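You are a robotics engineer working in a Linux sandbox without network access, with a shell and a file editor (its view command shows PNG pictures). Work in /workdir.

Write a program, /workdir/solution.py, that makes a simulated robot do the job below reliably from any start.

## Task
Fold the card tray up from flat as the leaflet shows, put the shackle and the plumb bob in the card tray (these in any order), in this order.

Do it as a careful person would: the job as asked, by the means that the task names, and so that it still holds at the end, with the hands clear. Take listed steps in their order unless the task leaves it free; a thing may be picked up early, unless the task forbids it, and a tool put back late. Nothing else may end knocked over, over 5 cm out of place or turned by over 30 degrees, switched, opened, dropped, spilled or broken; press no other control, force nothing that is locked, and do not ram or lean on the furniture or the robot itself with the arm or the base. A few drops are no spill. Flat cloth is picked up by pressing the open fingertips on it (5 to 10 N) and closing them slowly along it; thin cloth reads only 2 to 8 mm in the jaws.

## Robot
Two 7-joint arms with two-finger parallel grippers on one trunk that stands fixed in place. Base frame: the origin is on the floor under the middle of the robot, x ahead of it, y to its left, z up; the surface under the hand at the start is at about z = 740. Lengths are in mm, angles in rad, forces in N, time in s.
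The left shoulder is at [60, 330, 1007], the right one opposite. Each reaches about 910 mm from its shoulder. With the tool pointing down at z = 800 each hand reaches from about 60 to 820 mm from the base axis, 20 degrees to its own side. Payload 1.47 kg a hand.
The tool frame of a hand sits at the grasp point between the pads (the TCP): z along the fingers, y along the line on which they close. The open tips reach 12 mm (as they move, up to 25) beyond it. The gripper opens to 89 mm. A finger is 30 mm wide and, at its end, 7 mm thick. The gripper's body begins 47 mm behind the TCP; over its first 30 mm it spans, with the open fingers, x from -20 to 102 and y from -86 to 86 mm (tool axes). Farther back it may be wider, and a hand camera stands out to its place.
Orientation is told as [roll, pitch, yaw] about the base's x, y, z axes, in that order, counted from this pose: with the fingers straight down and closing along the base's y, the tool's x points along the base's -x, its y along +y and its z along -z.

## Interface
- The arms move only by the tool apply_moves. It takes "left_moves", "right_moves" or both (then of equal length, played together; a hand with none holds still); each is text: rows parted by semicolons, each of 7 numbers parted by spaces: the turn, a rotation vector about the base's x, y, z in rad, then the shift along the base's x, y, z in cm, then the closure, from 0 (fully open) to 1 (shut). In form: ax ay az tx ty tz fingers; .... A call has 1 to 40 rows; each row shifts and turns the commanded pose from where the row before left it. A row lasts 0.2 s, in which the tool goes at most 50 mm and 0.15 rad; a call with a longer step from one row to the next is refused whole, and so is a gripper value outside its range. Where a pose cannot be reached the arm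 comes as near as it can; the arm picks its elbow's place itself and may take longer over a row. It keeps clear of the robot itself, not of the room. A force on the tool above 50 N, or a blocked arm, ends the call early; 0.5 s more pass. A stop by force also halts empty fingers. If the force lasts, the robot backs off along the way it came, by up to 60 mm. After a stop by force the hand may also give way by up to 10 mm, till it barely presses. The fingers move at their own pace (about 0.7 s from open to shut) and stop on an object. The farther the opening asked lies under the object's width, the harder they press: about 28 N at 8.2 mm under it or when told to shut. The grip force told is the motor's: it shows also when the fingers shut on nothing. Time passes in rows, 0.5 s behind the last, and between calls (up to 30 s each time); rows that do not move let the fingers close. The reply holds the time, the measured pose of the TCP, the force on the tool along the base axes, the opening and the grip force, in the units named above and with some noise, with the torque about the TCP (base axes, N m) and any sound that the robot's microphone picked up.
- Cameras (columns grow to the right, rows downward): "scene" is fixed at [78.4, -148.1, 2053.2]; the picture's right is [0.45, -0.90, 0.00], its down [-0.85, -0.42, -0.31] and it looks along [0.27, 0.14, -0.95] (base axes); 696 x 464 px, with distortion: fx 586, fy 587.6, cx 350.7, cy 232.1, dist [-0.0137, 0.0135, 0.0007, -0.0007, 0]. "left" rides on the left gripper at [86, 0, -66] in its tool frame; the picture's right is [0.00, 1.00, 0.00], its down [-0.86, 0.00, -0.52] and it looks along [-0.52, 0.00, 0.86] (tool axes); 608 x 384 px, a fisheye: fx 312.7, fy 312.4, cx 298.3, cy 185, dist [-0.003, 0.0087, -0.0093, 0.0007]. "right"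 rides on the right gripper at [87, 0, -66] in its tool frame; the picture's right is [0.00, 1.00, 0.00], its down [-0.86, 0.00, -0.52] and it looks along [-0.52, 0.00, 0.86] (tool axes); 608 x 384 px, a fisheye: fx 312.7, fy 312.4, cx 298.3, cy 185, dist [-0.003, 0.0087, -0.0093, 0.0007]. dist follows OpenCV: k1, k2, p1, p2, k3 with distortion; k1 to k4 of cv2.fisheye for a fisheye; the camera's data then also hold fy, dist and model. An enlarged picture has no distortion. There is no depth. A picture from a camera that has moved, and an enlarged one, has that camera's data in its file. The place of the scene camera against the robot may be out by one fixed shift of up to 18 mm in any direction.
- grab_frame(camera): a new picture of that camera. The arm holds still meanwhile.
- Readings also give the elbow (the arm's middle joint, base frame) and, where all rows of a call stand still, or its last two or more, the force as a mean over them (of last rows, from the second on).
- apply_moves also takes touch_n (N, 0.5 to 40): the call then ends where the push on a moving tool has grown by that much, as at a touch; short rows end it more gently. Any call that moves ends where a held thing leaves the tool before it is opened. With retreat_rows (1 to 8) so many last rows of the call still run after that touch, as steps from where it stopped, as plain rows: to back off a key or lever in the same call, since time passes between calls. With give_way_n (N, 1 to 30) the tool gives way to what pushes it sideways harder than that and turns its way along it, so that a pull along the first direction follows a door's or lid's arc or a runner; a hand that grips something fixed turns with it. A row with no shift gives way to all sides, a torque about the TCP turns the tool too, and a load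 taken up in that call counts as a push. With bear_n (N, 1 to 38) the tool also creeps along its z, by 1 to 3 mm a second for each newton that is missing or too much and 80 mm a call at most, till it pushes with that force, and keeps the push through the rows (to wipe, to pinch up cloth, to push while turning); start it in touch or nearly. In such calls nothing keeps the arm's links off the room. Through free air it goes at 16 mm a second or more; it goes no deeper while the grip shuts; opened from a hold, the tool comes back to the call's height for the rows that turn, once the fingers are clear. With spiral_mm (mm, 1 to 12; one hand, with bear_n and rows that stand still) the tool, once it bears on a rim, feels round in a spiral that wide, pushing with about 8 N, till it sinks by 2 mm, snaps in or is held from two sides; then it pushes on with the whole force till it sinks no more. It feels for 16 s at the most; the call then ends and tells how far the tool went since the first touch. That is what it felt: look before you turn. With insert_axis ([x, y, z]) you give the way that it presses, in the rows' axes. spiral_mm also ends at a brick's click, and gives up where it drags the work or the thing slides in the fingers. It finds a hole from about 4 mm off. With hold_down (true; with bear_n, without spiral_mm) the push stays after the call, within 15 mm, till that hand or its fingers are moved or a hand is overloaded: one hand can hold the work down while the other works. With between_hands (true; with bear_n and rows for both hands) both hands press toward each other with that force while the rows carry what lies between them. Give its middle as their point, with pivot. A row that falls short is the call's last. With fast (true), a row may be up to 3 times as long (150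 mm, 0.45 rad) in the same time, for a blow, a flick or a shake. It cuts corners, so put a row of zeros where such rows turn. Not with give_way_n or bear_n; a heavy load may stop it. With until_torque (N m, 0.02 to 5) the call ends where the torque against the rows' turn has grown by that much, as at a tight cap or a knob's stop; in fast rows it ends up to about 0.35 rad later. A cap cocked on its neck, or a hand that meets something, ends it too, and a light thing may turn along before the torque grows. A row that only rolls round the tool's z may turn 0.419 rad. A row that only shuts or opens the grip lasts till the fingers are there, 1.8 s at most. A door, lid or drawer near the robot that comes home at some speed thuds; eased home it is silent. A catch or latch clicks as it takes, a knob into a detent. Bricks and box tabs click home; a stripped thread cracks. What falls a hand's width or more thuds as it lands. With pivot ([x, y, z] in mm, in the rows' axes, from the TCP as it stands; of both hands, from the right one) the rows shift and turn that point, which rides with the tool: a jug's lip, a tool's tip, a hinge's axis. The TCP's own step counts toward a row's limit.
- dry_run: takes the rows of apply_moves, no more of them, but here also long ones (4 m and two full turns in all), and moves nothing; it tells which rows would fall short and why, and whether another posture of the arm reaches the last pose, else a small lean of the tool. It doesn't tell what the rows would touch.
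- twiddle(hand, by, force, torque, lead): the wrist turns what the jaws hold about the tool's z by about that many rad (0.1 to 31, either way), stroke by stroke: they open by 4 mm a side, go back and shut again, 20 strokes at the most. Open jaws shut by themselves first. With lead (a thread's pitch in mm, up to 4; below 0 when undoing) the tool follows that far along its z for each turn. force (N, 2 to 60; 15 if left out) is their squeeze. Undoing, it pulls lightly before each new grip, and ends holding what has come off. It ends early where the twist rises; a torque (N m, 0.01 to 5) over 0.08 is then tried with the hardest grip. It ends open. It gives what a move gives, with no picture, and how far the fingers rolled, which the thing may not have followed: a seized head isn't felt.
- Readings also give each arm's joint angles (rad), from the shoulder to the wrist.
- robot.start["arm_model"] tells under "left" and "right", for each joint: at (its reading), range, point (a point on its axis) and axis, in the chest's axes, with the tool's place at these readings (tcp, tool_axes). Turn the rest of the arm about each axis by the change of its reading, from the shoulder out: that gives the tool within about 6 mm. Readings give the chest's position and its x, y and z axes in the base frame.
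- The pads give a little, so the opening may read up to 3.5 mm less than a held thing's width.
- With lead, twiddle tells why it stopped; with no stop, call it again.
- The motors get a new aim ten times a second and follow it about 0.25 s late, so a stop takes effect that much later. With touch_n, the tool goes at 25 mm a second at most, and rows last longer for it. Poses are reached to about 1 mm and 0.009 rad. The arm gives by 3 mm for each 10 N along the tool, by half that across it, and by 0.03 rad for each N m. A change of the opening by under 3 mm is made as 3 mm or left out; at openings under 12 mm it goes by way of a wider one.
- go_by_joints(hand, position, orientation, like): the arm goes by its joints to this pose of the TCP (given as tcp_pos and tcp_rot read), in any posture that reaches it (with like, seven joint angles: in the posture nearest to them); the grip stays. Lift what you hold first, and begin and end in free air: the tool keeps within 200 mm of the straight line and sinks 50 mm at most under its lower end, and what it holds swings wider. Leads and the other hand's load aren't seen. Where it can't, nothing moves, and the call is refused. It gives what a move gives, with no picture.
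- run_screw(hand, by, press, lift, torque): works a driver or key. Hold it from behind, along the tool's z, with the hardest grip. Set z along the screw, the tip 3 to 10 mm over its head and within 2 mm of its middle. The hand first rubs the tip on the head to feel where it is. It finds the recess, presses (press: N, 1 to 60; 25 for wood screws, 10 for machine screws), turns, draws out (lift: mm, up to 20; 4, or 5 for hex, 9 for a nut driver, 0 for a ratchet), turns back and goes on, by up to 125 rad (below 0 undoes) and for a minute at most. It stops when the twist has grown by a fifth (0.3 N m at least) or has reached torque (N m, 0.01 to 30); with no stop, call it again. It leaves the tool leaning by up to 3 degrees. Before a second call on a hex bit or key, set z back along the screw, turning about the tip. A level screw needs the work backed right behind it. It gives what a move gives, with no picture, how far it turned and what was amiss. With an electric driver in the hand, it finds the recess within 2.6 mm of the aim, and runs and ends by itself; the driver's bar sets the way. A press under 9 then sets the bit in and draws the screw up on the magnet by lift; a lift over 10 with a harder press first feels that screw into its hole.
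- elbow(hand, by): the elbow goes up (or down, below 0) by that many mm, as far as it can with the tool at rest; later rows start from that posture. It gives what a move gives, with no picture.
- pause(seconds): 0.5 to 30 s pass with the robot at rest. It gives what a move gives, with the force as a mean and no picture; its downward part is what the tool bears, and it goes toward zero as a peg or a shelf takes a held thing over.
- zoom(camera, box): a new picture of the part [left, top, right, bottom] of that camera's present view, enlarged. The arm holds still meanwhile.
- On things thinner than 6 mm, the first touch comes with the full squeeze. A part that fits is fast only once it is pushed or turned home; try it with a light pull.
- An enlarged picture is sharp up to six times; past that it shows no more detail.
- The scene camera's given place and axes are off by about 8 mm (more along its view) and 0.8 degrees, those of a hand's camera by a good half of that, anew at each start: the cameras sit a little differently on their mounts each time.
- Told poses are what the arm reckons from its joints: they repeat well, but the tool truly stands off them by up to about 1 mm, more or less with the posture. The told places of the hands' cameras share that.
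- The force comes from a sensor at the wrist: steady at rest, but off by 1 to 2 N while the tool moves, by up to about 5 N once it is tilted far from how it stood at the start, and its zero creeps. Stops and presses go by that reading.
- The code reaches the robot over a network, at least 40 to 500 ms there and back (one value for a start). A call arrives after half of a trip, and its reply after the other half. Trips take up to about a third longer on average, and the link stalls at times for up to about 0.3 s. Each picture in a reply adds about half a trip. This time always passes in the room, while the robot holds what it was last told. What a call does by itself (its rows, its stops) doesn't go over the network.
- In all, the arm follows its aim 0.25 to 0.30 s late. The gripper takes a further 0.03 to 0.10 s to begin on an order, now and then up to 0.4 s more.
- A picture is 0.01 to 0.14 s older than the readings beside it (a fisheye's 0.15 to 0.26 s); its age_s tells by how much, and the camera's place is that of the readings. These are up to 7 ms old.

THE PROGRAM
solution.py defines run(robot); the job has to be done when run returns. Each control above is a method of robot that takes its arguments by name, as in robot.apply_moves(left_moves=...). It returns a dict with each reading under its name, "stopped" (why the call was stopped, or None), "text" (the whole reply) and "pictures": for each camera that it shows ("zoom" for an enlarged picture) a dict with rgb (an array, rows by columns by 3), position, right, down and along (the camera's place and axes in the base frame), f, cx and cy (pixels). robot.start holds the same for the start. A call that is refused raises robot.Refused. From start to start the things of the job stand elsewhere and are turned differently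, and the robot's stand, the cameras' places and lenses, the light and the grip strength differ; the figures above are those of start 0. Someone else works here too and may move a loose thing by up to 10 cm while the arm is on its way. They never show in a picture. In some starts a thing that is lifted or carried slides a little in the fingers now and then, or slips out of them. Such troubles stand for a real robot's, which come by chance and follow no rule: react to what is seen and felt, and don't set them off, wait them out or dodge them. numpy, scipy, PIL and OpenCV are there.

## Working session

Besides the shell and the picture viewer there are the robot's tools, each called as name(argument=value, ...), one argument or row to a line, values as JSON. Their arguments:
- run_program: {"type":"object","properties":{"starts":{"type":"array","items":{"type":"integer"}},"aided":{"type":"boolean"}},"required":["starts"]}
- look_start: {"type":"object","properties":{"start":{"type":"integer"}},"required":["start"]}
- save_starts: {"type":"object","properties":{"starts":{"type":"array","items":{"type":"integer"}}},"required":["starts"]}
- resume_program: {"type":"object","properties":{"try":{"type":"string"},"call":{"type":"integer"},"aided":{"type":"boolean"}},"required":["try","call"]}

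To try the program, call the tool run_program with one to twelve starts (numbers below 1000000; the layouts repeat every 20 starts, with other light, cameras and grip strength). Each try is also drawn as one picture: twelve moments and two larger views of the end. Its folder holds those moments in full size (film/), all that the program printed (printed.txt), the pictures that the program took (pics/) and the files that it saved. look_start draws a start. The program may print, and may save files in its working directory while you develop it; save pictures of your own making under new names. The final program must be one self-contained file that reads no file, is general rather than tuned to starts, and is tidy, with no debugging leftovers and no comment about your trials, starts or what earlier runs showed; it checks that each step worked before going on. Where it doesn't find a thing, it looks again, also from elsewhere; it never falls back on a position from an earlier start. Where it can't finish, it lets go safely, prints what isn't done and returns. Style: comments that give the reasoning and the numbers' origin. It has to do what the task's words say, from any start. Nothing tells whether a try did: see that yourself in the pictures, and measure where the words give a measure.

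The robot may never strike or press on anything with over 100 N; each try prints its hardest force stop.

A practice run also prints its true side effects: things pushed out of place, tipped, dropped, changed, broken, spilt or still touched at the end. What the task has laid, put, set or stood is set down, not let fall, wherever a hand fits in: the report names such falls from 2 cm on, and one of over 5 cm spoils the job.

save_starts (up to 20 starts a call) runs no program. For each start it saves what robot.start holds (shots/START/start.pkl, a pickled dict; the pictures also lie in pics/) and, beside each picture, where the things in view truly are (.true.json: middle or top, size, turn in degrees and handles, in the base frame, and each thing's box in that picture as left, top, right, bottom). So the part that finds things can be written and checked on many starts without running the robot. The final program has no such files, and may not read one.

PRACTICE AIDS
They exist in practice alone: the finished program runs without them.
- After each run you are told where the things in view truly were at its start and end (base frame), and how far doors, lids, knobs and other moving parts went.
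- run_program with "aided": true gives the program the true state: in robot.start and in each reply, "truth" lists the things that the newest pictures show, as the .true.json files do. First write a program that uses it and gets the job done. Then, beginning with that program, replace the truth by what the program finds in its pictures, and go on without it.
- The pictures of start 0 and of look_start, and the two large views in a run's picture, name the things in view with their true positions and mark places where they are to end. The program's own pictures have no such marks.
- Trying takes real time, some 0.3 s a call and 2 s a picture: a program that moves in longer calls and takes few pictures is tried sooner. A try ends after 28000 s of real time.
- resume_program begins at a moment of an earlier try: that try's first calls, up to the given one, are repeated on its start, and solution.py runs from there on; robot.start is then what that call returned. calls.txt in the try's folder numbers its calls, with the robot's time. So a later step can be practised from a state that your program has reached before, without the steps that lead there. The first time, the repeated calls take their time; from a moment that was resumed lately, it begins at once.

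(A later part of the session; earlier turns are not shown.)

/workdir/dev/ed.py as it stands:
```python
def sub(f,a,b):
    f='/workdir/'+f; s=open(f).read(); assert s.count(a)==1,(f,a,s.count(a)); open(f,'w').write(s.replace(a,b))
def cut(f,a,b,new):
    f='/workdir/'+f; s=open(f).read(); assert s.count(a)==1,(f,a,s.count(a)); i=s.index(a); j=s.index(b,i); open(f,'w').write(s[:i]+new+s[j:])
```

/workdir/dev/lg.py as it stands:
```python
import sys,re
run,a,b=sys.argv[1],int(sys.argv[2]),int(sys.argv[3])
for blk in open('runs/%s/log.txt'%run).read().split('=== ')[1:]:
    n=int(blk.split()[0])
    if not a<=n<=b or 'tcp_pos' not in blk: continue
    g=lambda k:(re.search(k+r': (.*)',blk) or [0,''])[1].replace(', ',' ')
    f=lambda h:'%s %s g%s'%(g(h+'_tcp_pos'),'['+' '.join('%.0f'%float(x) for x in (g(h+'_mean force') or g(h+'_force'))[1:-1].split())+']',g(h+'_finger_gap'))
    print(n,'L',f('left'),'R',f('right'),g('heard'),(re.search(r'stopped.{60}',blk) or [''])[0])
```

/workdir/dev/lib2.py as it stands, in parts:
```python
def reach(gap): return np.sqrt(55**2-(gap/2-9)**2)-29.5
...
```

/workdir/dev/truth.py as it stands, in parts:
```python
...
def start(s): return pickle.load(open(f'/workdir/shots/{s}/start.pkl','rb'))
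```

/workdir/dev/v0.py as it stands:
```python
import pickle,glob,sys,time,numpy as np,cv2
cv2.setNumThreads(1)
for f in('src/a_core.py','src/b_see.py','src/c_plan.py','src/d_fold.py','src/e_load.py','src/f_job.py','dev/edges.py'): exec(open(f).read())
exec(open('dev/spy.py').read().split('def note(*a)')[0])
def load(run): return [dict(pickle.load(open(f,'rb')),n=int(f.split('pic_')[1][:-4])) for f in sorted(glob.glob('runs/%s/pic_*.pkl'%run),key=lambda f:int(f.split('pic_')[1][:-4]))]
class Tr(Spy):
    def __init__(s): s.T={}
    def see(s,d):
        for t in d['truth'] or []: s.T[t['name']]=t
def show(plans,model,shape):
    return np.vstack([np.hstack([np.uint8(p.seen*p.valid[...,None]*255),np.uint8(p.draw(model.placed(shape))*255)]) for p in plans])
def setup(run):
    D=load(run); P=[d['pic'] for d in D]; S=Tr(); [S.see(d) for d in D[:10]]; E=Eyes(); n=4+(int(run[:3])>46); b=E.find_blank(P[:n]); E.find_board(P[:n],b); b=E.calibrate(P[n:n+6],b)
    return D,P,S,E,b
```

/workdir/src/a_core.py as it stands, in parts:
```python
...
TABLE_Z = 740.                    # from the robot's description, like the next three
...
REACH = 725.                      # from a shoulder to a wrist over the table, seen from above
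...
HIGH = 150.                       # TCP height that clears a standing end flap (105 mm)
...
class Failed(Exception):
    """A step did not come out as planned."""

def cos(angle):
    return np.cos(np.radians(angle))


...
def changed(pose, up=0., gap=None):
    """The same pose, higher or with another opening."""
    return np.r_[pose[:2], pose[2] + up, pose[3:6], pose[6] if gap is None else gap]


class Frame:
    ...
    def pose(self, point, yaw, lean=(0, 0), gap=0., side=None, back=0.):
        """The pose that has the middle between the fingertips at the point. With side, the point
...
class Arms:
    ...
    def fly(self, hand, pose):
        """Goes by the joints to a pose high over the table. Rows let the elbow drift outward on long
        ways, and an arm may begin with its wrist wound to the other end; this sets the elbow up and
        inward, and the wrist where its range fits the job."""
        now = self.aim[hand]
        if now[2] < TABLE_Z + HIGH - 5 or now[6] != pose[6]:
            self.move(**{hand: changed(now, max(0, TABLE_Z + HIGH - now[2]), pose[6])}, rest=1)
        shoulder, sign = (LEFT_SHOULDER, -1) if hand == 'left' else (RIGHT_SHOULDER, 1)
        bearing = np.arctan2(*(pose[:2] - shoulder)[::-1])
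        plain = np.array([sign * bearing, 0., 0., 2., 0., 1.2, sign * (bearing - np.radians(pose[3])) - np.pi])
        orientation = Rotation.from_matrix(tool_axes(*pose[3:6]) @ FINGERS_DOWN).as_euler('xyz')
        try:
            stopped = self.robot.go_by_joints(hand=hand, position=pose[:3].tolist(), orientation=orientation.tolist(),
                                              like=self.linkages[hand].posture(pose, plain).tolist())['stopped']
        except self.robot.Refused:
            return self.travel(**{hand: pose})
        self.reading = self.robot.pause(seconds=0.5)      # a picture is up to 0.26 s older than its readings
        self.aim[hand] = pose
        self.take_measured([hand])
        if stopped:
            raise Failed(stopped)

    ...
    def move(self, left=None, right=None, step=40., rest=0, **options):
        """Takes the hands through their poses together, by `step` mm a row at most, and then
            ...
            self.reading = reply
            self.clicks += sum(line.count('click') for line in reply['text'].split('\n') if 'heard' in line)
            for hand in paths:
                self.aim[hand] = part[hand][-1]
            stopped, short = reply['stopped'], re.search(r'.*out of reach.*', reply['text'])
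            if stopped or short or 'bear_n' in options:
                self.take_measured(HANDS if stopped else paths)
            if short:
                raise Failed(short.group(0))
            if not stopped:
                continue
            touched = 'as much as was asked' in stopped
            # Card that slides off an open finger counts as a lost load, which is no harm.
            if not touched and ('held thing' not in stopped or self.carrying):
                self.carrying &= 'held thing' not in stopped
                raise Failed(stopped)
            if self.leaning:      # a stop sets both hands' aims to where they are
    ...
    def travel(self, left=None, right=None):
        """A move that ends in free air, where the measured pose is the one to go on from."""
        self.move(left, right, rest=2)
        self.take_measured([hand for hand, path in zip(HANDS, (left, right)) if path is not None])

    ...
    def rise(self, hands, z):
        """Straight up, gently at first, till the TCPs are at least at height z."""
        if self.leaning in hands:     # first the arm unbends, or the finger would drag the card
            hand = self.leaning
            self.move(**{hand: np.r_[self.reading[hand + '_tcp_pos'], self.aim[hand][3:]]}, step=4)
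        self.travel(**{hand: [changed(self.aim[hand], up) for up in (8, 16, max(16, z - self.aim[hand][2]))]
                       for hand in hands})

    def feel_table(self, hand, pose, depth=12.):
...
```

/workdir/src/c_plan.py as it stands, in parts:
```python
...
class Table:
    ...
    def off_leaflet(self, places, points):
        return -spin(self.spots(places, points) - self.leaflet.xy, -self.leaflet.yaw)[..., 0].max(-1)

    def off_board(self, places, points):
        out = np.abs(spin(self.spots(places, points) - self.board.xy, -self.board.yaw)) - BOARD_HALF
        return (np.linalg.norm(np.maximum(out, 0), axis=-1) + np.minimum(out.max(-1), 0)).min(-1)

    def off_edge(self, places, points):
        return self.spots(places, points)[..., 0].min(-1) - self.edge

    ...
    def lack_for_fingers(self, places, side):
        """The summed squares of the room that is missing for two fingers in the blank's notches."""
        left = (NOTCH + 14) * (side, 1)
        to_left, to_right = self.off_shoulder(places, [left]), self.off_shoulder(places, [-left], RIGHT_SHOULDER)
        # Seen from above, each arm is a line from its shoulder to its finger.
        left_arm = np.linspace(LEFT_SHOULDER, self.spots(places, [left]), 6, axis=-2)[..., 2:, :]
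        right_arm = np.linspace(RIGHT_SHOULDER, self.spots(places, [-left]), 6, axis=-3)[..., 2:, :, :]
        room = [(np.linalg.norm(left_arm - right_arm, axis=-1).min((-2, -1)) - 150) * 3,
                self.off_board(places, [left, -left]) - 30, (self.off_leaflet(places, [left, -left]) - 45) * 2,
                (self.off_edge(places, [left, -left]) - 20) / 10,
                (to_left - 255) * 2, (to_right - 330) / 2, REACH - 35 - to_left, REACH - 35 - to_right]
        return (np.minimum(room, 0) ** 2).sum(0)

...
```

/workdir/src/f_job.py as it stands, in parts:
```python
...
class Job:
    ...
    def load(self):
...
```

```bash
cd /workdir; cat > /tmp/e.py <<'E'
exec(open('dev/ed.py').read())
f='src/c_plan.py'
cut(f,'''        # Seen from above, each arm is a line''','''        return (np.minimum(room, 0) ** 2).sum(0)''','''        # The line through the fingers lies 24 degrees off the blank's axis; turned by over 125, the arms cross.
        room = [(125 - np.abs(places[..., 2] - 24 * side)) * 10,
                self.off_board(places, [left, -left]) - 30, (self.off_leaflet(places, [left, -left]) - 45) * 2,
                (self.off_edge(places, [left, -left]) - 20) / 10, (to_left - 255) * 2, (to_right - 330) / 2,
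                (REACH - 35 - np.maximum(to_left, to_right)) * 3]
''')
f='src/a_core.py'
sub(f,'''def cos(angle):''','''class OutOfReach(Failed):
    """An arm came only as near to a pose as it could."""


def cos(angle):''')
sub(f,'raise Failed(short.group(0))','raise OutOfReach(short.group(0))')
sub(f,'''            self.move(**{hand: changed(now, max(0, TABLE_Z + HIGH - now[2]), pose[6])}, rest=1)
''','''            with contextlib.suppress(OutOfReach):
                self.move(**{hand: changed(now, max(0, TABLE_Z + HIGH - now[2]), pose[6])}, rest=1)
''')
sub(f,'''till the TCPs are at least at height z."""''','''till the TCPs are at height z or as high as they reach."""''')
sub(f,'''        self.travel(**{hand: [changed(self.aim[hand], up) for up in (8, 16, max(16, z - self.aim[hand][2]))]
                       for hand in hands})
''','''        with contextlib.suppress(OutOfReach):
            self.travel(**{hand: [changed(self.aim[hand], up) for up in (8, 16, max(16, z - self.aim[hand][2]))]
                           for hand in hands})
''')
E
python /tmp/e.py; python dev/p2.py 1 3 5 6 7 12 16; ./mkd
```

```text
1 [533. 151.  59.] [440. 165.   4.] 14 12 [440. 165.   4.] 12 | 1 [456.  93.  59.] 0 | -1 [440. 165.   4.] 335 1.2s
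3 [572.  41. -20.] [490. 125.   4.] 13 10 [470. 140.   4.] 12 | 1 [490. 125.   4.] 0 0.3s
5 [394. 151.  86.] [440. 165.   4.] 36 11 [440. 165.   4.] 11 | 1 [440. 165.   4.] 0 0.6s
6 [354. -24. -19.] [395. 175.   0.] 24 10 [395. 175.   0.] 10 | -1 [369.  67. -16.] 0 | 1 [395. 175.   0.] 0 0.6s
7 [437. 122.  83.] [440. 150.   4.] 65 24 [440. 150.   4.] 24 | 1 [440. 150.   4.] 2 0.6s
12 [402. 146.  41.] [380. 195.   4.] 9 11 [395. 195.   0.] 10 | 1 [422. 112.  41.] 0 | -1 [398. 160.   4.] 529 | 1 [380. 195.   4.] 0 0.9s
16 [415. 184. -50.] [410. 205.   4.] 10 -24 [360. 220.   0.] 9 | -1 [400. 212. -50.] 0 | 1 [410. 205.   4.] 2 1.3s
```

run_program(
  starts=[131,123,132,136,125,121],
  aided=true,
)

```text
start 131: the program ran to its end; ended at 830 s after 435 calls; force stops 0; side effects: none; picture: runs/052_start131/film.png
truly, at the start (base frame, mm): card tray middle [330.0, 248.0, 741.0], turned -115.0 degrees; shackle middle [445.0, -152.0, 759.0], turned -43.0 degrees; card tray inside top [333.0, 246.0, 743.0], turned -115.0 degrees; plumb bob middle [371.0, -232.0, 761.0], turned 37.0 degrees; card tray back wall middle [403.0, 213.0, 741.0], turned to -0.0 degrees (shut 90.0, open 0.0); goods board middle [409.0, -192.0, 744.0], turned -43.0 degrees; card tray left back ear middle [448.0, 313.0, 741.0], turned to 0.0 degrees (shut 90.0, open 0.0); leaflet middle [637.0, 274.0, 873.0], turned -103.0 degrees; card tray left outer wall middle [377.0, 349.0, 741.0], turned to 0.0 degrees (shut 90.0, open 0.0); card tray right back ear middle [355.0, 115.0, 741.0], turned to -0.0 degrees (shut 90.0, open 0.0); card tray left wall top middle [389.0, 374.0, 741.0], turned to -0.0 degrees (shut 90.0, open 0.0); card tray right outer wall middle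 [282.0, 146.0, 741.0], turned to 0.0 degrees (shut 90.0, open 0.0); card tray front wall middle [256.0, 282.0, 741.0], turned to -0.0 degrees (shut 90.0, open 0.0); card tray left inner wall middle [400.0, 399.0, 741.0], turned to -0.0 degrees (shut 90.0, open 0.0); card tray right wall top middle [270.0, 121.0, 741.0], turned to -0.0 degrees (shut 90.0, open 0.0); card tray left front ear middle [304.0, 380.0, 741.0], turned to -0.0 degrees (shut 90.0, open 0.0)
truly, at the end (base frame, mm): card tray middle [310.0, 205.0, 741.0], turned 86.0 degrees; shackle middle [307.0, 180.0, 752.0], turned -94.0 degrees; card tray inside top [306.0, 205.0, 743.0], turned 86.0 degrees; plumb bob middle [312.0, 244.0, 755.0], turned -5.0 degrees; card tray left wall top middle [303.0, 120.0, 789.0], turned to 91.7 degrees (shut 90.0, open 0.0); card tray left front ear middle [335.0, 118.0, 764.0], turned to 89.5 degrees (shut 90.0, open 0.0); card tray left outer wall middle [303.0, 117.0, 766.0], turned to 89.4 degrees (shut 90.0, open 0.0); card tray left inner wall middle [303.0, 124.0, 766.0], turned to 87.4 degrees (shut 90.0, open 0.0); card tray left back ear middle [271.0, 122.0, 764.0], turned to 89.5 degrees (shut 90.0, open 0.0); card tray front wall middle [366.0, 201.0, 766.0], turned to 89.4 degrees (shut 90.0, open 0.0); card tray back wall middle [253.0, 209.0, 766.0], turned to 89.4 degrees (shut 90.0, open 0.0); card tray right wall top middle [316.0, 290.0, 789.0], turned to 90.9 degrees (shut 90.0, open 0.0); card tray right inner wall middle [316.0, 286.0, 766.0], turned to 88.2 degrees (shut 90.0, open 0.0); card tray right front ear middle [348.0, 287.0, 764.0], turned to 89.5 degrees (shut 90.0, open 0.0); card tray right outer wall middle [316.0, 293.0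, 766.0], turned to 89.4 degrees (shut 90.0, open 0.0); card tray right back ear middle [284.0, 292.0, 764.0], turned to 89.5 degrees (shut 90.0, open 0.0)
truly, parts that move: card tray back wall turns from 90 (shut) to 0 (open) degrees: -0 at the start, -0 to 159.9 on the way, 89.4 at the end; card tray left back ear turns from 90 (shut) to 0 (open) degrees: 0 at the start, -76 to 158.7 on the way, 89.5 at the end; card tray left outer wall turns from 90 (shut) to 0 (open) degrees: 0 at the start, -0.1 to 91.3 on the way, 89.4 at the end; card tray right back ear turns from 90 (shut) to 0 (open) degrees: -0 at the start, -76 to 157.5 on the way, 89.5 at the end; card tray left wall top turns from 90 (shut) to 0 (open) degrees: -0 at the start, -0 to 92.6 on the way, 91.7 at the end; card tray right outer wall turns from 90 (shut) to 0 (open) degrees: 0 at the start, -0.1 to 91.3 on the way, 89.4 at the end; card tray front wall turns from 90 (shut) to 0 (open) degrees: -0 at the start, -0 to 159.9 on the way, 89.4 at the end; card tray left inner wall turns from 90 (shut) to 0 (open) degrees: -0 at the start, -0 to 109 on the way, 87.4 at the end

start 123: the program ran to its end; ended at 1027 s after 523 calls; force stops 2, the hardest at 50 N; side effects: none; picture: runs/052_start123/film.png
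truly, at the start (base frame, mm): card tray middle [572.0, 41.0, 741.0], turned -109.0 degrees; shackle middle [612.0, -278.0, 759.0], turned 88.0 degrees; card tray inside top [576.0, 40.0, 743.0], turned -109.0 degrees; plumb bob middle [721.0, -282.0, 761.0], turned 168.0 degrees; card tray front wall middle [496.0, 68.0, 741.0], turned to -0.0 degrees (shut 90.0, open 0.0); card tray left front ear middle [534.0, 171.0, 741.0], turned to -0.0 degrees (shut 90.0, open 0.0); card tray right front ear middle [461.0, -36.0, 741.0], turned to -0.0 degrees (shut 90.0, open 0.0); card tray left outer wall middle [609.0, 147.0, 741.0], turned to 0.0 degrees (shut 90.0, open 0.0); card tray left wall top middle [618.0, 173.0, 741.0], turned to -0.0 degrees (shut 90.0, open 0.0); card tray right outer wall middle [534.0, -65.0, 741.0], turned to 0.0 degrees (shut 90.0, open 0.0); card tray left inner wall middle [627.0, 198.0, 741.0], turned to -0.0 degrees (shut 90.0, open 0.0); card tray right wall top middle [525.0, -91.0, 741.0], turned to -0.0 degrees (shut 90.0, open 0.0); card tray back wall middle [648.0, 14.0, 741.0], turned to -0.0 degrees (shut 90.0, open 0.0); card tray right inner wall middle [516.0, -116.0, 741.0], turned to -0.0 degrees (shut 90.0, open 0.0); card tray left back ear middle [683.0, 118.0, 741.0], turned to 0.0 degrees (shut 90.0, open 0.0); card tray right back ear middle [610.0, -89.0, 741.0], turned to -0.0 degrees (shut 90.0, open 0.0)
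truly, at the end (base frame, mm): card tray middle [472.0, 138.0, 741.0], turned 94.0 degrees; shackle middle [473.0, 164.0, 752.0], turned 94.0 degrees; card tray inside top [468.0, 138.0, 743.0], turned 94.0 degrees; plumb bob middle [477.0, 102.0, 755.0], turned -176.0 degrees; card tray left wall top middle [477.0, 53.0, 789.0], turned to 92.4 degrees (shut 90.0, open 0.0); card tray left front ear middle [509.0, 55.0, 764.0], turned to 89.5 degrees (shut 90.0, open 0.0); card tray left outer wall middle [478.0, 50.0, 766.0], turned to 89.4 degrees (shut 90.0, open 0.0); card tray left inner wall middle [477.0, 57.0, 766.0], turned to 86.8 degrees (shut 90.0, open 0.0); card tray left back ear middle [445.0, 51.0, 764.0], turned to 89.5 degrees (shut 90.0, open 0.0); card tray front wall middle [528.0, 142.0, 766.0], turned to 90.2 degrees (shut 90.0, open 0.0); card tray back wall middle [415.0, 134.0, 766.0], turned to 89.4 degrees (shut 90.0, open 0.0); card tray right wall top middle [466.0, 223.0, 789.0], turned to 91.8 degrees (shut 90.0, open 0.0); card tray right inner wall middle [466.0, 219.0, 766.0], turned to 87.3 degrees (shut 90.0, open 0.0); card tray right front ear middle [498.0, 225.0, 764.0], turned to 89.5 degrees (shut 90.0, open 0.0); card tray right outer wall middle [466.0, 227.0, 766.0], turned to 89.4 degrees (shut 90.0, open 0.0); card tray right back ear middle [434.0, 221.0, 764.0], turned to 89.5 degrees (shut 90.0, open 0.0)
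truly, parts that move: card tray front wall turns from 90 (shut) to 0 (open) degrees: -0 at the start, -0 to 160.2 on the way, 90.2 at the end; card tray left front ear turns from 90 (shut) to 0 (open) degrees: -0 at the start, -77.7 to 157.6 on the way, 89.5 at the end; card tray right front ear turns from 90 (shut) to 0 (open) degrees: -0 at the start, -77.7 to 159.4 on the way, 89.5 at the end; card tray left outer wall turns from 90 (shut) to 0 (open) degrees: 0 at the start, -0.1 to 90.9 on the way, 89.4 at the end; card tray left wall top turns from 90 (shut) to 0 (open) degrees: -0 at the start, -0 to 99.3 on the way, 92.4 at the end; card tray right outer wall turns from 90 (shut) to 0 (open) degrees: 0 at the start, -0.1 to 90.8 on the way, 89.4 at the end; card tray left inner wall turns from 90 (shut) to 0 (open) degrees: -0 at the start, -0 to 101.8 on the way, 86.8 at the end; card tray right wall top turns from 90 (shut) to 0 (open) degrees: -0 at the start, -0 to 98.3 on the way, 91.8 at the end
Broken off: stopped in row 19 (left hand): the force on the tool passed its limit at 50 N (the readings are from after the stop); the commanded pose is now the measured one
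Broken off: stopped in row 20 (left hand): the force on the tool passed its limit at 50 N (the readings are from after the stop); the commanded pose is now the measured one

start 132: the program ran to its end; ended at 907 s after 470 calls; force stops 1, the hardest at 50 N; side effects: none; picture: runs/052_start132/film.png
truly, at the start (base frame, mm): card tray middle [402.0, 146.0, 741.0], turned -49.0 degrees; shackle middle [398.0, -118.0, 759.0], turned 21.0 degrees; card tray inside top [405.0, 149.0, 743.0], turned -49.0 degrees; plumb bob middle [438.0, -220.0, 761.0], turned 101.0 degrees; card tray left back ear middle [390.0, 281.0, 741.0], turned to 0.0 degrees (shut 90.0, open 0.0); card tray back wall middle [463.0, 199.0, 741.0], turned to -0.0 degrees (shut 90.0, open 0.0); card tray left outer wall middle [328.0, 231.0, 741.0], turned to 0.0 degrees (shut 90.0, open 0.0); goods board middle [418.0, -168.0, 744.0], turned 21.0 degrees; card tray left wall top middle [310.0, 252.0, 741.0], turned to -0.0 degrees (shut 90.0, open 0.0); card tray left inner wall middle [293.0, 272.0, 741.0], turned to -0.0 degrees (shut 90.0, open 0.0); card tray left front ear middle [270.0, 177.0, 741.0], turned to -0.0 degrees (shut 90.0, open 0.0); card tray front wall middle [341.0, 93.0, 741.0], turned to -0.0 degrees (shut 90.0, open 0.0); leaflet middle [663.0, 238.0, 873.0], turned -78.0 degrees; card tray right front ear middle [413.0, 12.0, 741.0], turned to -0.0 degrees (shut 90.0, open 0.0); card tray right back ear middle [533.0, 115.0, 741.0], turned to -0.0 degrees (shut 90.0, open 0.0); card tray right outer wall middle [475.0, 61.0, 741.0], turned to 0.0 degrees (shut 90.0, open 0.0)
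truly, at the end (base frame, mm): card tray middle [395.0, 195.0, 741.0], turned 89.0 degrees; shackle middle [394.0, 170.0, 752.0], turned -91.0 degrees; card tray inside top [391.0, 195.0, 743.0], turned 89.0 degrees; plumb bob middle [396.0, 234.0, 755.0], turned -1.0 degrees; card tray left wall top middle [394.0, 110.0, 789.0], turned to 92.4 degrees (shut 90.0, open 0.0); card tray left front ear middle [426.0, 109.0, 764.0], turned to 89.5 degrees (shut 90.0, open 0.0); card tray left outer wall middle [394.0, 106.0, 766.0], turned to 89.4 degrees (shut 90.0, open 0.0); card tray left inner wall middle [394.0, 114.0, 766.0], turned to 86.8 degrees (shut 90.0, open 0.0); card tray left back ear middle [362.0, 110.0, 764.0], turned to 89.5 degrees (shut 90.0, open 0.0); card tray front wall middle [452.0, 194.0, 766.0], turned to 89.4 degrees (shut 90.0, open 0.0); card tray back wall middle [339.0, 196.0, 766.0], turned to 89.4 degrees (shut 90.0, open 0.0); card tray right wall top middle [397.0, 280.0, 789.0], turned to 90.8 degrees (shut 90.0, open 0.0); card tray right inner wall middle [397.0, 276.0, 766.0], turned to 88.4 degrees (shut 90.0, open 0.0); card tray right front ear middle [429.0, 279.0, 764.0], turned to 89.5 degrees (shut 90.0, open 0.0); card tray right outer wall middle [397.0, 283.0, 766.0], turned to 89.4 degrees (shut 90.0, open 0.0); card tray right back ear middle [365.0, 281.0, 764.0], turned to 89.5 degrees (shut 90.0, open 0.0)
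truly, parts that move: card tray left back ear turns from 90 (shut) to 0 (open) degrees: 0 at the start, -76.1 to 158.7 on the way, 89.5 at the end; card tray back wall turns from 90 (shut) to 0 (open) degrees: -0 at the start, -0 to 159.9 on the way, 89.4 at the end; card tray left outer wall turns from 90 (shut) to 0 (open) degrees: 0 at the start, -0.1 to 91.3 on the way, 89.4 at the end; card tray left wall top turns from 90 (shut) to 0 (open) degrees: -0 at the start, -0 to 98.2 on the way, 92.4 at the end; card tray left inner wall turns from 90 (shut) to 0 (open) degrees: -0 at the start, -0 to 100.3 on the way, 86.8 at the end; card tray left front ear turns from 90 (shut) to 0 (open) degrees: -0 at the start, -76.4 to 156.8 on the way, 89.5 at the end; card tray front wall turns from 90 (shut) to 0 (open) degrees: -0 at the start, -0 to 160 on the way, 89.4 at the end; card tray right front ear turns from 90 (shut) to 0 (open) degrees: -0 at the start, -76.4 to 160.8 on the way, 89.5 at the end
Broken off: stopped in row 18 (left hand): the force on the tool passed its limit at 50 N (the readings are from after the stop); the commanded pose is now the measured one

start 136: the program ran to its end; ended at 902 s after 463 calls; force stops 0; side effects: none; picture: runs/052_start136/film.png
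truly, at the start (base frame, mm): card tray middle [415.0, 184.0, 741.0], turned 40.0 degrees; shackle middle [430.0, -184.0, 759.0], turned -155.0 degrees; card tray inside top [413.0, 187.0, 743.0], turned 40.0 degrees; plumb bob middle [384.0, -85.0, 761.0], turned -75.0 degrees; goods board middle [407.0, -135.0, 744.0], turned -155.0 degrees; card tray right outer wall middle [501.0, 257.0, 741.0], turned to 0.0 degrees (shut 90.0, open 0.0); card tray right back ear middle [448.0, 315.0, 741.0], turned to -0.0 degrees (shut 90.0, open 0.0); card tray right wall top middle [522.0, 274.0, 741.0], turned to -0.0 degrees (shut 90.0, open 0.0); card tray right inner wall middle [543.0, 292.0, 741.0], turned to -0.0 degrees (shut 90.0, open 0.0); card tray back wall middle [363.0, 246.0, 741.0], turned to -0.0 degrees (shut 90.0, open 0.0); card tray right front ear middle [550.0, 194.0, 741.0], turned to -0.0 degrees (shut 90.0, open 0.0); card tray front wall middle [467.0, 123.0, 741.0], turned to -0.0 degrees (shut 90.0, open 0.0); leaflet middle [676.0, 98.0, 873.0], turned -101.0 degrees; card tray left outer wall middle [329.0, 112.0, 741.0], turned to 0.0 degrees (shut 90.0, open 0.0); card tray left back ear middle [281.0, 174.0, 741.0], turned to 0.0 degrees (shut 90.0, open 0.0); card tray left front ear middle [383.0, 53.0, 741.0], turned to -0.0 degrees (shut 90.0, open 0.0)
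truly, at the end (base frame, mm): card tray middle [364.0, 217.0, 741.0], turned -91.0 degrees; shackle middle [367.0, 244.0, 752.0], turned 90.0 degrees; card tray inside top [368.0, 217.0, 743.0], turned -91.0 degrees; plumb bob middle [367.0, 181.0, 755.0], turned 179.0 degrees; card tray right wall top middle [363.0, 132.0, 789.0], turned to 92.5 degrees (shut 90.0, open 0.0); card tray right back ear middle [395.0, 132.0, 764.0], turned to 89.5 degrees (shut 90.0, open 0.0); card tray right outer wall middle [363.0, 129.0, 766.0], turned to 89.4 degrees (shut 90.0, open 0.0); card tray right inner wall middle [363.0, 136.0, 766.0], turned to 86.7 degrees (shut 90.0, open 0.0); card tray right front ear middle [331.0, 132.0, 764.0], turned to 89.5 degrees (shut 90.0, open 0.0); card tray back wall middle [421.0, 216.0, 766.0], turned to 89.4 degrees (shut 90.0, open 0.0); card tray front wall middle [307.0, 218.0, 766.0], turned to 89.4 degrees (shut 90.0, open 0.0); card tray left wall top middle [365.0, 302.0, 789.0], turned to 90.9 degrees (shut 90.0, open 0.0); card tray left inner wall middle [365.0, 299.0, 766.0], turned to 88.2 degrees (shut 90.0, open 0.0); card tray left back ear middle [397.0, 302.0, 764.0], turned to 89.5 degrees (shut 90.0, open 0.0); card tray left outer wall middle [365.0, 306.0, 766.0], turned to 89.4 degrees (shut 90.0, open 0.0); card tray left front ear middle [333.0, 303.0, 764.0], turned to 89.5 degrees (shut 90.0, open 0.0)
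truly, parts that move: card tray right outer wall turns from 90 (shut) to 0 (open) degrees: 0 at the start, -0.1 to 91.2 on the way, 89.4 at the end; card tray right back ear turns from 90 (shut) to 0 (open) degrees: -0 at the start, -77 to 159.1 on the way, 89.5 at the end; card tray right wall top turns from 90 (shut) to 0 (open) degrees: -0 at the start, -0.1 to 98.6 on the way, 92.5 at the end; card tray right inner wall turns from 90 (shut) to 0 (open) degrees: -0 at the start, -0 to 109.7 on the way, 86.7 at the end; card tray back wall turns from 90 (shut) to 0 (open) degrees: -0 at the start, -0 to 160.2 on the way, 89.4 at the end; card tray right front ear turns from 90 (shut) to 0 (open) degrees: -0 at the start, -76.4 to 160.7 on the way, 89.5 at the end; card tray front wall turns from 90 (shut) to 0 (open) degrees: -0 at the start, -0.3 to 160 on the way, 89.4 at the end; card tray left outer wall turns from 90 (shut) to 0 (open) degrees: 0 at the start, -0.1 to 91.1 on the way, 89.4 at the end

start 125: the program ran to its end; ended at 920 s after 451 calls; force stops 0; side effects: none; picture: runs/052_start125/film.png
truly, at the start (base frame, mm): card tray middle [393.0, 151.0, 741.0], turned 176.0 degrees; shackle middle [430.0, -142.0, 759.0], turned -87.0 degrees; card tray inside top [393.0, 147.0, 743.0], turned 176.0 degrees; plumb bob middle [321.0, -148.0, 761.0], turned -7.0 degrees; goods board middle [376.0, -145.0, 744.0], turned -87.0 degrees; card tray front wall middle [399.0, 232.0, 741.0], turned to -0.0 degrees (shut 90.0, open 0.0); card tray left front ear middle [508.0, 223.0, 741.0], turned to -0.0 degrees (shut 90.0, open 0.0); card tray left outer wall middle [506.0, 143.0, 741.0], turned to 0.0 degrees (shut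 90.0, open 0.0); card tray left wall top middle [533.0, 141.0, 741.0], turned to -0.0 degrees (shut 90.0, open 0.0); card tray back wall middle [388.0, 71.0, 741.0], turned to -0.0 degrees (shut 90.0, open 0.0); card tray right front ear middle [290.0, 238.0, 741.0], turned to -0.0 degrees (shut 90.0, open 0.0); card tray right outer wall middle [281.0, 159.0, 741.0], turned to -0.0 degrees (shut 90.0, open 0.0); card tray left back ear middle [497.0, 65.0, 741.0], turned to 0.0 degrees (shut 90.0, open 0.0); card tray left inner wall middle [560.0, 140.0, 741.0], turned to -0.0 degrees (shut 90.0, open 0.0); card tray right wall top middle [254.0, 161.0, 741.0], turned to -0.0 degrees (shut 90.0, open 0.0); card tray right back ear middle [279.0, 80.0, 741.0], turned to -0.0 degrees (shut 90.0, open 0.0)
truly, at the end (base frame, mm): card tray middle [432.0, 168.0, 741.0], turned 94.0 degrees; shackle middle [431.0, 142.0, 752.0], turned -85.0 degrees; card tray inside top [428.0, 168.0, 743.0], turned 94.0 degrees; plumb bob middle [429.0, 206.0, 755.0], turned 3.0 degrees; card tray left wall top middle [437.0, 83.0, 789.0], turned to 92.4 degrees (shut 90.0, open 0.0); card tray left front ear middle [469.0, 85.0, 764.0], turned to 89.5 degrees (shut 90.0, open 0.0); card tray left outer wall middle [437.0, 79.0, 766.0], turned to 89.4 degrees (shut 90.0, open 0.0); card tray left inner wall middle [437.0, 87.0, 766.0], turned to 86.7 degrees (shut 90.0, open 0.0); card tray left back ear middle [405.0, 81.0, 764.0], turned to 89.5 degrees (shut 90.0, open 0.0); card tray front wall middle [488.0, 171.0, 766.0], turned to 89.4 degrees (shut 90.0, open 0.0); card tray back wall middle [375.0, 164.0, 766.0], turned to 89.4 degrees (shut 90.0, open 0.0); card tray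 right wall top middle [426.0, 253.0, 789.0], turned to 90.9 degrees (shut 90.0, open 0.0); card tray right inner wall middle [426.0, 249.0, 766.0], turned to 88.3 degrees (shut 90.0, open 0.0); card tray right front ear middle [458.0, 255.0, 764.0], turned to 89.5 degrees (shut 90.0, open 0.0); card tray right outer wall middle [426.0, 256.0, 766.0], turned to 89.4 degrees (shut 90.0, open 0.0); card tray right back ear middle [394.0, 251.0, 764.0], turned to 89.5 degrees (shut 90.0, open 0.0)
truly, parts that move: card tray front wall turns from 90 (shut) to 0 (open) degrees: -0 at the start, -0 to 159.9 on the way, 89.4 at the end; card tray left front ear turns from 90 (shut) to 0 (open) degrees: -0 at the start, -76 to 156.6 on the way, 89.5 at the end; card tray left outer wall turns from 90 (shut) to 0 (open) degrees: 0 at the start, -0.1 to 91.3 on the way, 89.4 at the end; card tray left wall top turns from 90 (shut) to 0 (open) degrees: -0 at the start, -0 to 98.2 on the way, 92.4 at the end; card tray back wall turns from 90 (shut) to 0 (open) degrees: -0 at the start, -0 to 160.3 on the way, 89.4 at the end; card tray right front ear turns from 90 (shut) to 0 (open) degrees: -0 at the start, -76 to 158.2 on the way, 89.5 at the end; card tray right outer wall turns from 90 (shut) to 0 (open) degrees: -0 at the start, -0.1 to 91.4 on the way, 89.4 at the end; card tray left back ear turns from 90 (shut) to 0 (open) degrees: 0 at the start, -77.3 to 157.6 on the way, 89.5 at the end

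start 121: the program ran to its end; ended at 331 s after 196 calls; force stops 0; side effects: none; picture: runs/052_start121/film.png
truly, at the start (base frame, mm): card tray middle [533.0, 151.0, 741.0], turned 149.0 degrees; shackle middle [468.0, -138.0, 759.0], turned 2.0 degrees; card tray inside top [531.0, 148.0, 743.0], turned 149.0 degrees; plumb bob middle [472.0, -247.0, 761.0], turned 82.0 degrees; card tray right outer wall middle [436.0, 209.0, 741.0], turned to 0.0 degrees (shut 90.0, open 0.0); card tray right back ear middle [398.0, 139.0, 741.0], turned to -0.0 degrees (shut 90.0, open 0.0); card tray right wall top middle [413.0, 223.0, 741.0], turned to -0.0 degrees (shut 90.0, open 0.0); card tray right inner wall middle [390.0, 237.0, 741.0], turned to -0.0 degrees (shut 90.0, open 0.0); card tray back wall middle [492.0, 82.0, 741.0], turned to -0.0 degrees (shut 90.0, open 0.0); card tray right front ear middle [480.0, 275.0, 741.0], turned to -0.0 degrees (shut 90.0, open 0.0); card tray front wall middle [574.0, 221.0, 741.0], turned to -0.0 degrees (shut 90.0, open 0.0); goods board middle [470.0, -192.0, 744.0], turned 2.0 degrees; card tray left back ear middle [586.0, 27.0, 741.0], turned to 0.0 degrees (shut 90.0, open 0.0); card tray left outer wall middle [630.0, 94.0, 741.0], turned to 0.0 degrees (shut 90.0, open 0.0); card tray left front ear middle [668.0, 163.0, 741.0], turned to -0.0 degrees (shut 90.0, open 0.0); card tray left wall top middle [653.0, 80.0, 741.0], turned to -0.0 degrees (shut 90.0, open 0.0)
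truly, at the end (base frame, mm): card tray middle [274.0, -161.0, 27.0], turned 53.0 degrees; shackle middle [415.0, -170.0, 759.0], turned 19.0 degrees; card tray inside top [272.0, -159.0, 29.0], turned 53.0 degrees; plumb bob middle [451.0, -273.0, 761.0], turned 99.0 degrees; goods board middle [433.0, -221.0, 744.0], turned 19.0 degrees; leaflet middle [855.0, 111.0, 873.0], turned -89.0 degrees
truly, parts that move: card tray right outer wall turns from 90 (shut) to 0 (open) degrees: 0 at the start, -1.3 to 0 on the way, -1.3 at the end; card tray right back ear turns from 90 (shut) to 0 (open) degrees: -0 at the start, -0.6 to -0 on the way, -0.6 at the end; card tray right wall top turns from 90 (shut) to 0 (open) degrees: -0 at the start, -1.4 to -0 on the way, -1.2 at the end; card tray right inner wall turns from 90 (shut) to 0 (open) degrees: -0 at the start, -1.5 to -0 on the way, -1.3 at the end; card tray back wall turns from 90 (shut) to 0 (open) degrees: -0 at the start, -0 to 0.7 on the way, 0.7 at the end; card tray right front ear turns from 90 (shut) to 0 (open) degrees: -0 at the start, -0.4 to -0 on the way, -0.4 at the end; card tray front wall turns from 90 (shut) to 0 (open) degrees: -0 at the start, -0 to 0.6 on the way, 0.6 at the end; card tray left back ear turns from 90 (shut) to 0 (open) degrees: 0 at the start, 0 to 0.1 on the way, 0.1 at the end
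Not done: the tray is not folded, the shackle is not in it, the plumb bob is not in it (the tray is not in sight).
```

```bash
cd /workdir; cut -c1-170 runs/052_start121/notes.txt | head -30; cut -c1-120 runs/052_start121/moves.txt | head -40
```

```text
43 look @532,152,59 W0,0 E0,0 F0,0,0 | err [-1.2  1.2  0.1] W-0,-0 E-0,0 F0,-0,-0 elb-338
survey edge 338 lf 760,111,1 board 474,-196,1 mount [-0.9  3.8  8.1  0.4 -0.1  1. ] card 8,-13,-37,503 | err edge 8 lf 1/0 board 4,-4/-1
   slide to 455,92,59
62 look @477,114,69 W0,0 E0,0 F0,0,0 | err [-0.6  0.9 -0. ] W0,-0 E0,0 F0,0,0 
   slide to 441,88,67
81 look @444,94,69 W0,0 E0,0 F0,0,0 | err [-0.7  1.  -0.2] W0,0 E0,0 F0,0,0 
   slide to 440,160,4
107 look @353,59,48 W0,0 E0,0 F0,0,0 | err [-1.4 -0.7  0.2] W0,1 E0,0 F-0,-0,0 
   slide to 440,160,4
133 look @357,61,47 W0,0 E0,0 F0,0,0 | err [-1.2 -0.6  0.1] W1,1 E0,0 F1,0,0 J4<3.0
   slide to 440,160,4
   m2 431,161,8 q-0.00 2s
   m1 417,148,-5 q-0.00 1s
   m1 438,160,5 q-0.00 1s
   m1 422,164,4 q-0.01 1s
   m2 431,161,7 q-0.00 1s
   m1 428,156,1 q-0.00 1s
   m1 401,179,15 q-0.00 1s
   m1 443,193,1 q-0.01 1s
   m2 430,161,7 q-0.00 1s
   m2 431,161,7 q-0.01 1s
   m2 430,160,7 q-0.00 1s
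end 196 330.4
52 card tray [533.0, 151.0, 741.0] 149 -> [478.0, 113.0, 742.0] 159
71 card tray [478.0, 113.0, 742.0] 159 -> [446.0, 93.0, 742.0] 159
90 card tray [445.0, 93.0, 742.0] 159 -> [354.0, 60.0, 742.0] 138
90 shackle [468.0, -138.0, 759.0] 2 -> [415.0, -170.0, 759.0] 19
90 plumb bob [472.0, -247.0, 761.0] 82 -> [451.0, -273.0, 761.0] 99
90 goods board [470.0, -192.0, 744.0] 2 -> [433.0, -221.0, 744.0] 19
142 card tray [358.0, 62.0, 742.0] 137 -> [272.0, -161.0, 27.0] 53
```

View /workdir/runs/052_start121/film.png

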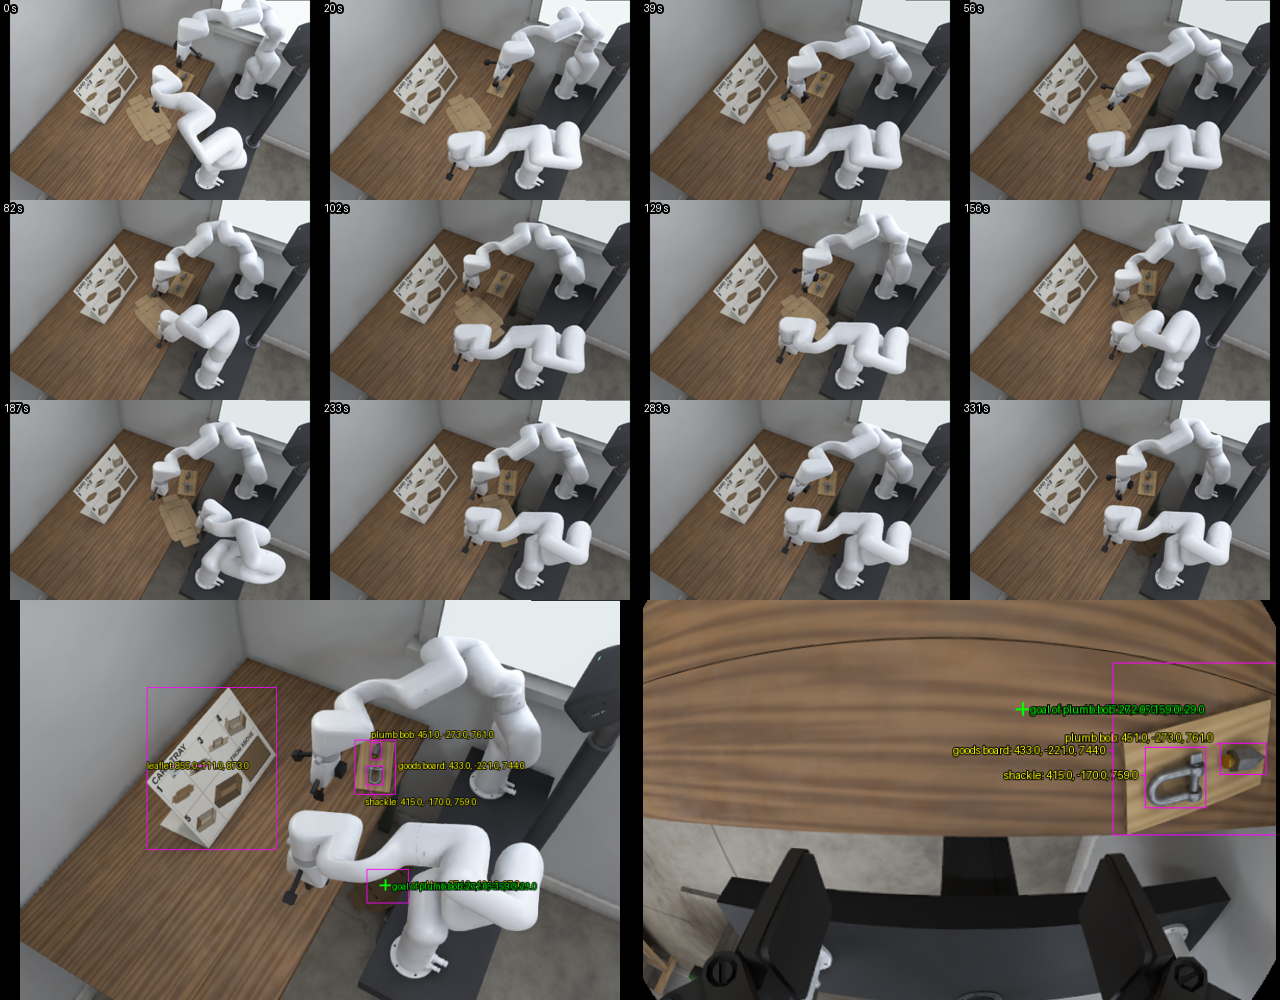

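```bash
cd /workdir; python dev/lg.py 052_start121 84 91 | cut -c1-130; for s in 123 132; do n=$(awk '/^=== /{n=$2} /passed its limit/{print n}' runs/052_start$s/log.txt | head -1); echo $s $n; python dev/lg.py 052_start$s $((n-3)) $((n+1)) | cut -c1-150; cut -c1-130 runs/052_start$s/notes.txt | sed -n 4,16p; done; python - <<'E'
import pickle
s=pickle.load(open('/workdir/shots/0/start.pkl','rb'))
for h in('left','right'): print(s['arm_model'][h]['range'])
E
```

```text
84 L [268.9 78.1 773.1] [0 0 -0] g0.0 R [619.8 110.1 772.7] [0 -0 0] g0.0  
85 L [269.9 78.2 761.0] [0 -0 -0] g0.0 R [619.7 110.3 772.9] [0 -0 0] g0.0  
86 L [268.9 77.9 765.6] [-0 -0 0] g0.0 R [619.8 110.2 772.9] [-0 -0 0] g0.0  
87 L [269.0 77.9 765.5] [-0 -0 0] g0.0 R [619.7 110.5 763.8] [0 0 1] g0.0  stopped in row 4 (right hand): the force on the tool ch
88 L [269.0 77.9 765.5] [-0 -0 0] g0.0 R [620.1 109.1 763.9] [0 0 0] g0.0  
89 L [276.2 81.9 765.5] [-0 -0 0] g0.0 R [612.4 106.3 763.6] [1 0 2] g0.0  
90 L [365.1 309.4 764.6] [0 -0 -0] g0.0 R [515.1 7.3 763.8] [1 -3 5] g0.0  
91 L [364.8 310.5 764.7] [0 -0 0] g0.0 R [515.0 7.6 763.8] [1 -3 5] g0.0  
123 362
359 L [469.4 189.3 768.2] [-2 -1 28] g46.3 R [504.3 39.9 934.3] [0 -0 -0] g88.8  
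360 L [469.3 189.3 768.1] [-2 -1 27] g46.3 R [484.9 -36.7 870.3] [1 -1 0] g0.0  
361 L [469.3 189.3 768.1] [-2 -1 27] g46.3 R [484.3 -25.3 799.2] [1 -1 0] g0.0  
362 L [470.0 190.5 769.4] [-0 2 3] g43.7 R [481.4 48.4 818.5] [2 -3 1] g0.0  stopped in row 19 (left hand): the force on the tool passed its lim
363 L [470.1 190.3 769.3] [-0 2 4] g43.7 R [481.6 47.5 817.8] [1 -2 2] g0.0  
62 look @527,95,-22 W0,0 E0,0 F0,0,0 | err [ 0.7  0.1 -0.1] W0,-0 E0,0 F-0,0,0 
   slide to 490,125,4
81 look @490,122,3 W0,0 E0,0 F0,0,0 | err [ 0.2 -0.2 -0. ] W0,-0 E0,-0 F-0,0,0 
108 look @489,124,2 W0,18 E0,0 F0,0,0 | err [-0.6 -0.3 -0. ] W1,23 E-0,0 F1,0,0 
129 look @491,124,3 W14,25 E0,0 F0,0,0 | err [-0.2 -0.3 -0.3] W21,29 E0,0 F1,-0,0 
152 look @491,124,2 W95,25 E-43,0 F0,0,0 | err [-0.7  0.2 -0.3] W96,29 E-43,0 F0,-0,0 
173 look @493,124,2 W95,96 E-43,-43 F0,0,0 | err [-0.3 -0.6 -0.2] W96,96 E-43,-44 F0,-0,0 
199 look @494,124,3 W95,96 E88,89 F0,0,0 | err [ 0.3 -1.2 -0.2] W89,88 E88,89 F0,0,0 
235 look @494,124,3 W89,89 E88,89 F46,12,32 | err [ 0.4 -0.9  0. ] W89,88 E88,89 F47,15,24 
274 look @495,123,3 W89,89 E88,89 F91,69,87 | err [ 0.3 -0.3  0.2] W89,88 E90,90 F89,93,86 
291 look @472,141,4 W89,89 E-43,-43 F0,0,0 | err [-0.3 -0.1 -0.2] W88,89 E-44,-43 F0,-0,-0 
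317 look @472,140,4 W89,89 E87,87 F0,0,0 | err [ 0.6 -0.7 -0.2] W88,89 E88,87 F0,-0,-0 
352 look @473,140,4 W89,89 E87,87 F47,15,27 | err [ 0.2 -0.9 -0.1] W88,89 E88,87 F47,16,23 
132 71
68 L [257.8 192.0 764.3] [0 0 0] g0.0 R [582.0 40.9 764.7] [0 0 0] g0.0  stopped in row 5 (right hand): the force on the tool changed by as 
69 L [257.8 192.0 764.3] [0 -0 0] g0.0 R [582.7 39.8 764.7] [0 0 -0] g0.0  
70 L [265.8 190.9 764.2] [-0 1 3] g0.0 R [574.8 40.6 764.6] [1 0 1] g0.0  
71 L [316.7 284.7 764.2] [0 0 0] g0.0 R [550.7 36.9 764.5] [-1 0 2] g0.0  stopped in row 18 (left hand): the force on the tool passed its lim
72 L [316.2 284.4 890.0] [-0 -0 1] g0.0 R [551.6 36.5 889.8] [-0 -0 0] g0.0  
62 look @420,116,40 W0,0 E0,0 F0,0,0 | err [ 0.  -0.1 -0.2] W0,-0 E0,0 F-0,0,0 
86 look @434,158,21 W0,0 E0,0 F0,0,0 | err [ 0.1  0.1 -0.2] W0,0 E-0,0 F-0,0,0 J4<3.0
   slide to 380,195,4
105 look @388,193,3 W0,0 E0,0 F0,0,0 | err [ 0.7  0.5 -0.1] W0,0 E-0,0 F-0,0,0 J4<3.1
134 look @386,196,3 W0,20 E0,0 F0,0,0 | err [0.6 0.1 0. ] W1,22 E0,0 F1,0,0 
155 look @387,196,3 W15,24 E0,0 F0,0,0 | err [-0.2  0.4 -0.1] W21,28 E0,0 F1,-0,-0 
178 look @387,197,3 W95,24 E-43,0 F0,0,0 | err [ 0.   0.7 -0.1] W96,28 E-43,0 F0,-0,-0 
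200 look @388,197,3 W95,97 E-43,-43 F0,0,0 | err [-0.2 -0.2  0. ] W96,96 E-43,-43 F0,-0,-0 
225 look @388,196,3 W95,97 E87,89 F0,0,0 | err [-0.9 -0.6 -0. ] W89,88 E86,89 F0,0,-0 
259 look @389,197,3 W89,89 E87,89 F46,15,29 | err [-0.4  0.   0.1] W89,88 E87,89 F47,17,24 
302 look @390,196,3 W89,89 E87,89 F90,72,85 | err [-0.2  0.7 -0.1] W89,88 E90,90 F89,92,87 
318 look @394,195,-0 W89,89 E-43,-43 F0,0,0 | err [-0.3  0.3 -0.3] W88,89 E-43,-43 F1,-0,0 
343 look @393,195,-0 W89,89 E87,88 F0,0,0 | err [-0.5  0.  -0.3] W88,89 E87,88 F1,-0,0 
[[-3.05433, 3.05433], [-2.02458, 2.05949], [-3.05433, 3.05433], [-0.05236, 3.15905], [-3.05433, 3.05433], [-1.65806, 3.10669], [-3.05433, 3.05433]]
[[-3.05433, 3.05433], [-2.02458, 2.05949], [-3.05433, 3.05433], [-0.05236, 3.15905], [-3.05433, 3.05433], [-1.65806, 3.10669], [-3.05433, 3.05433]]
```

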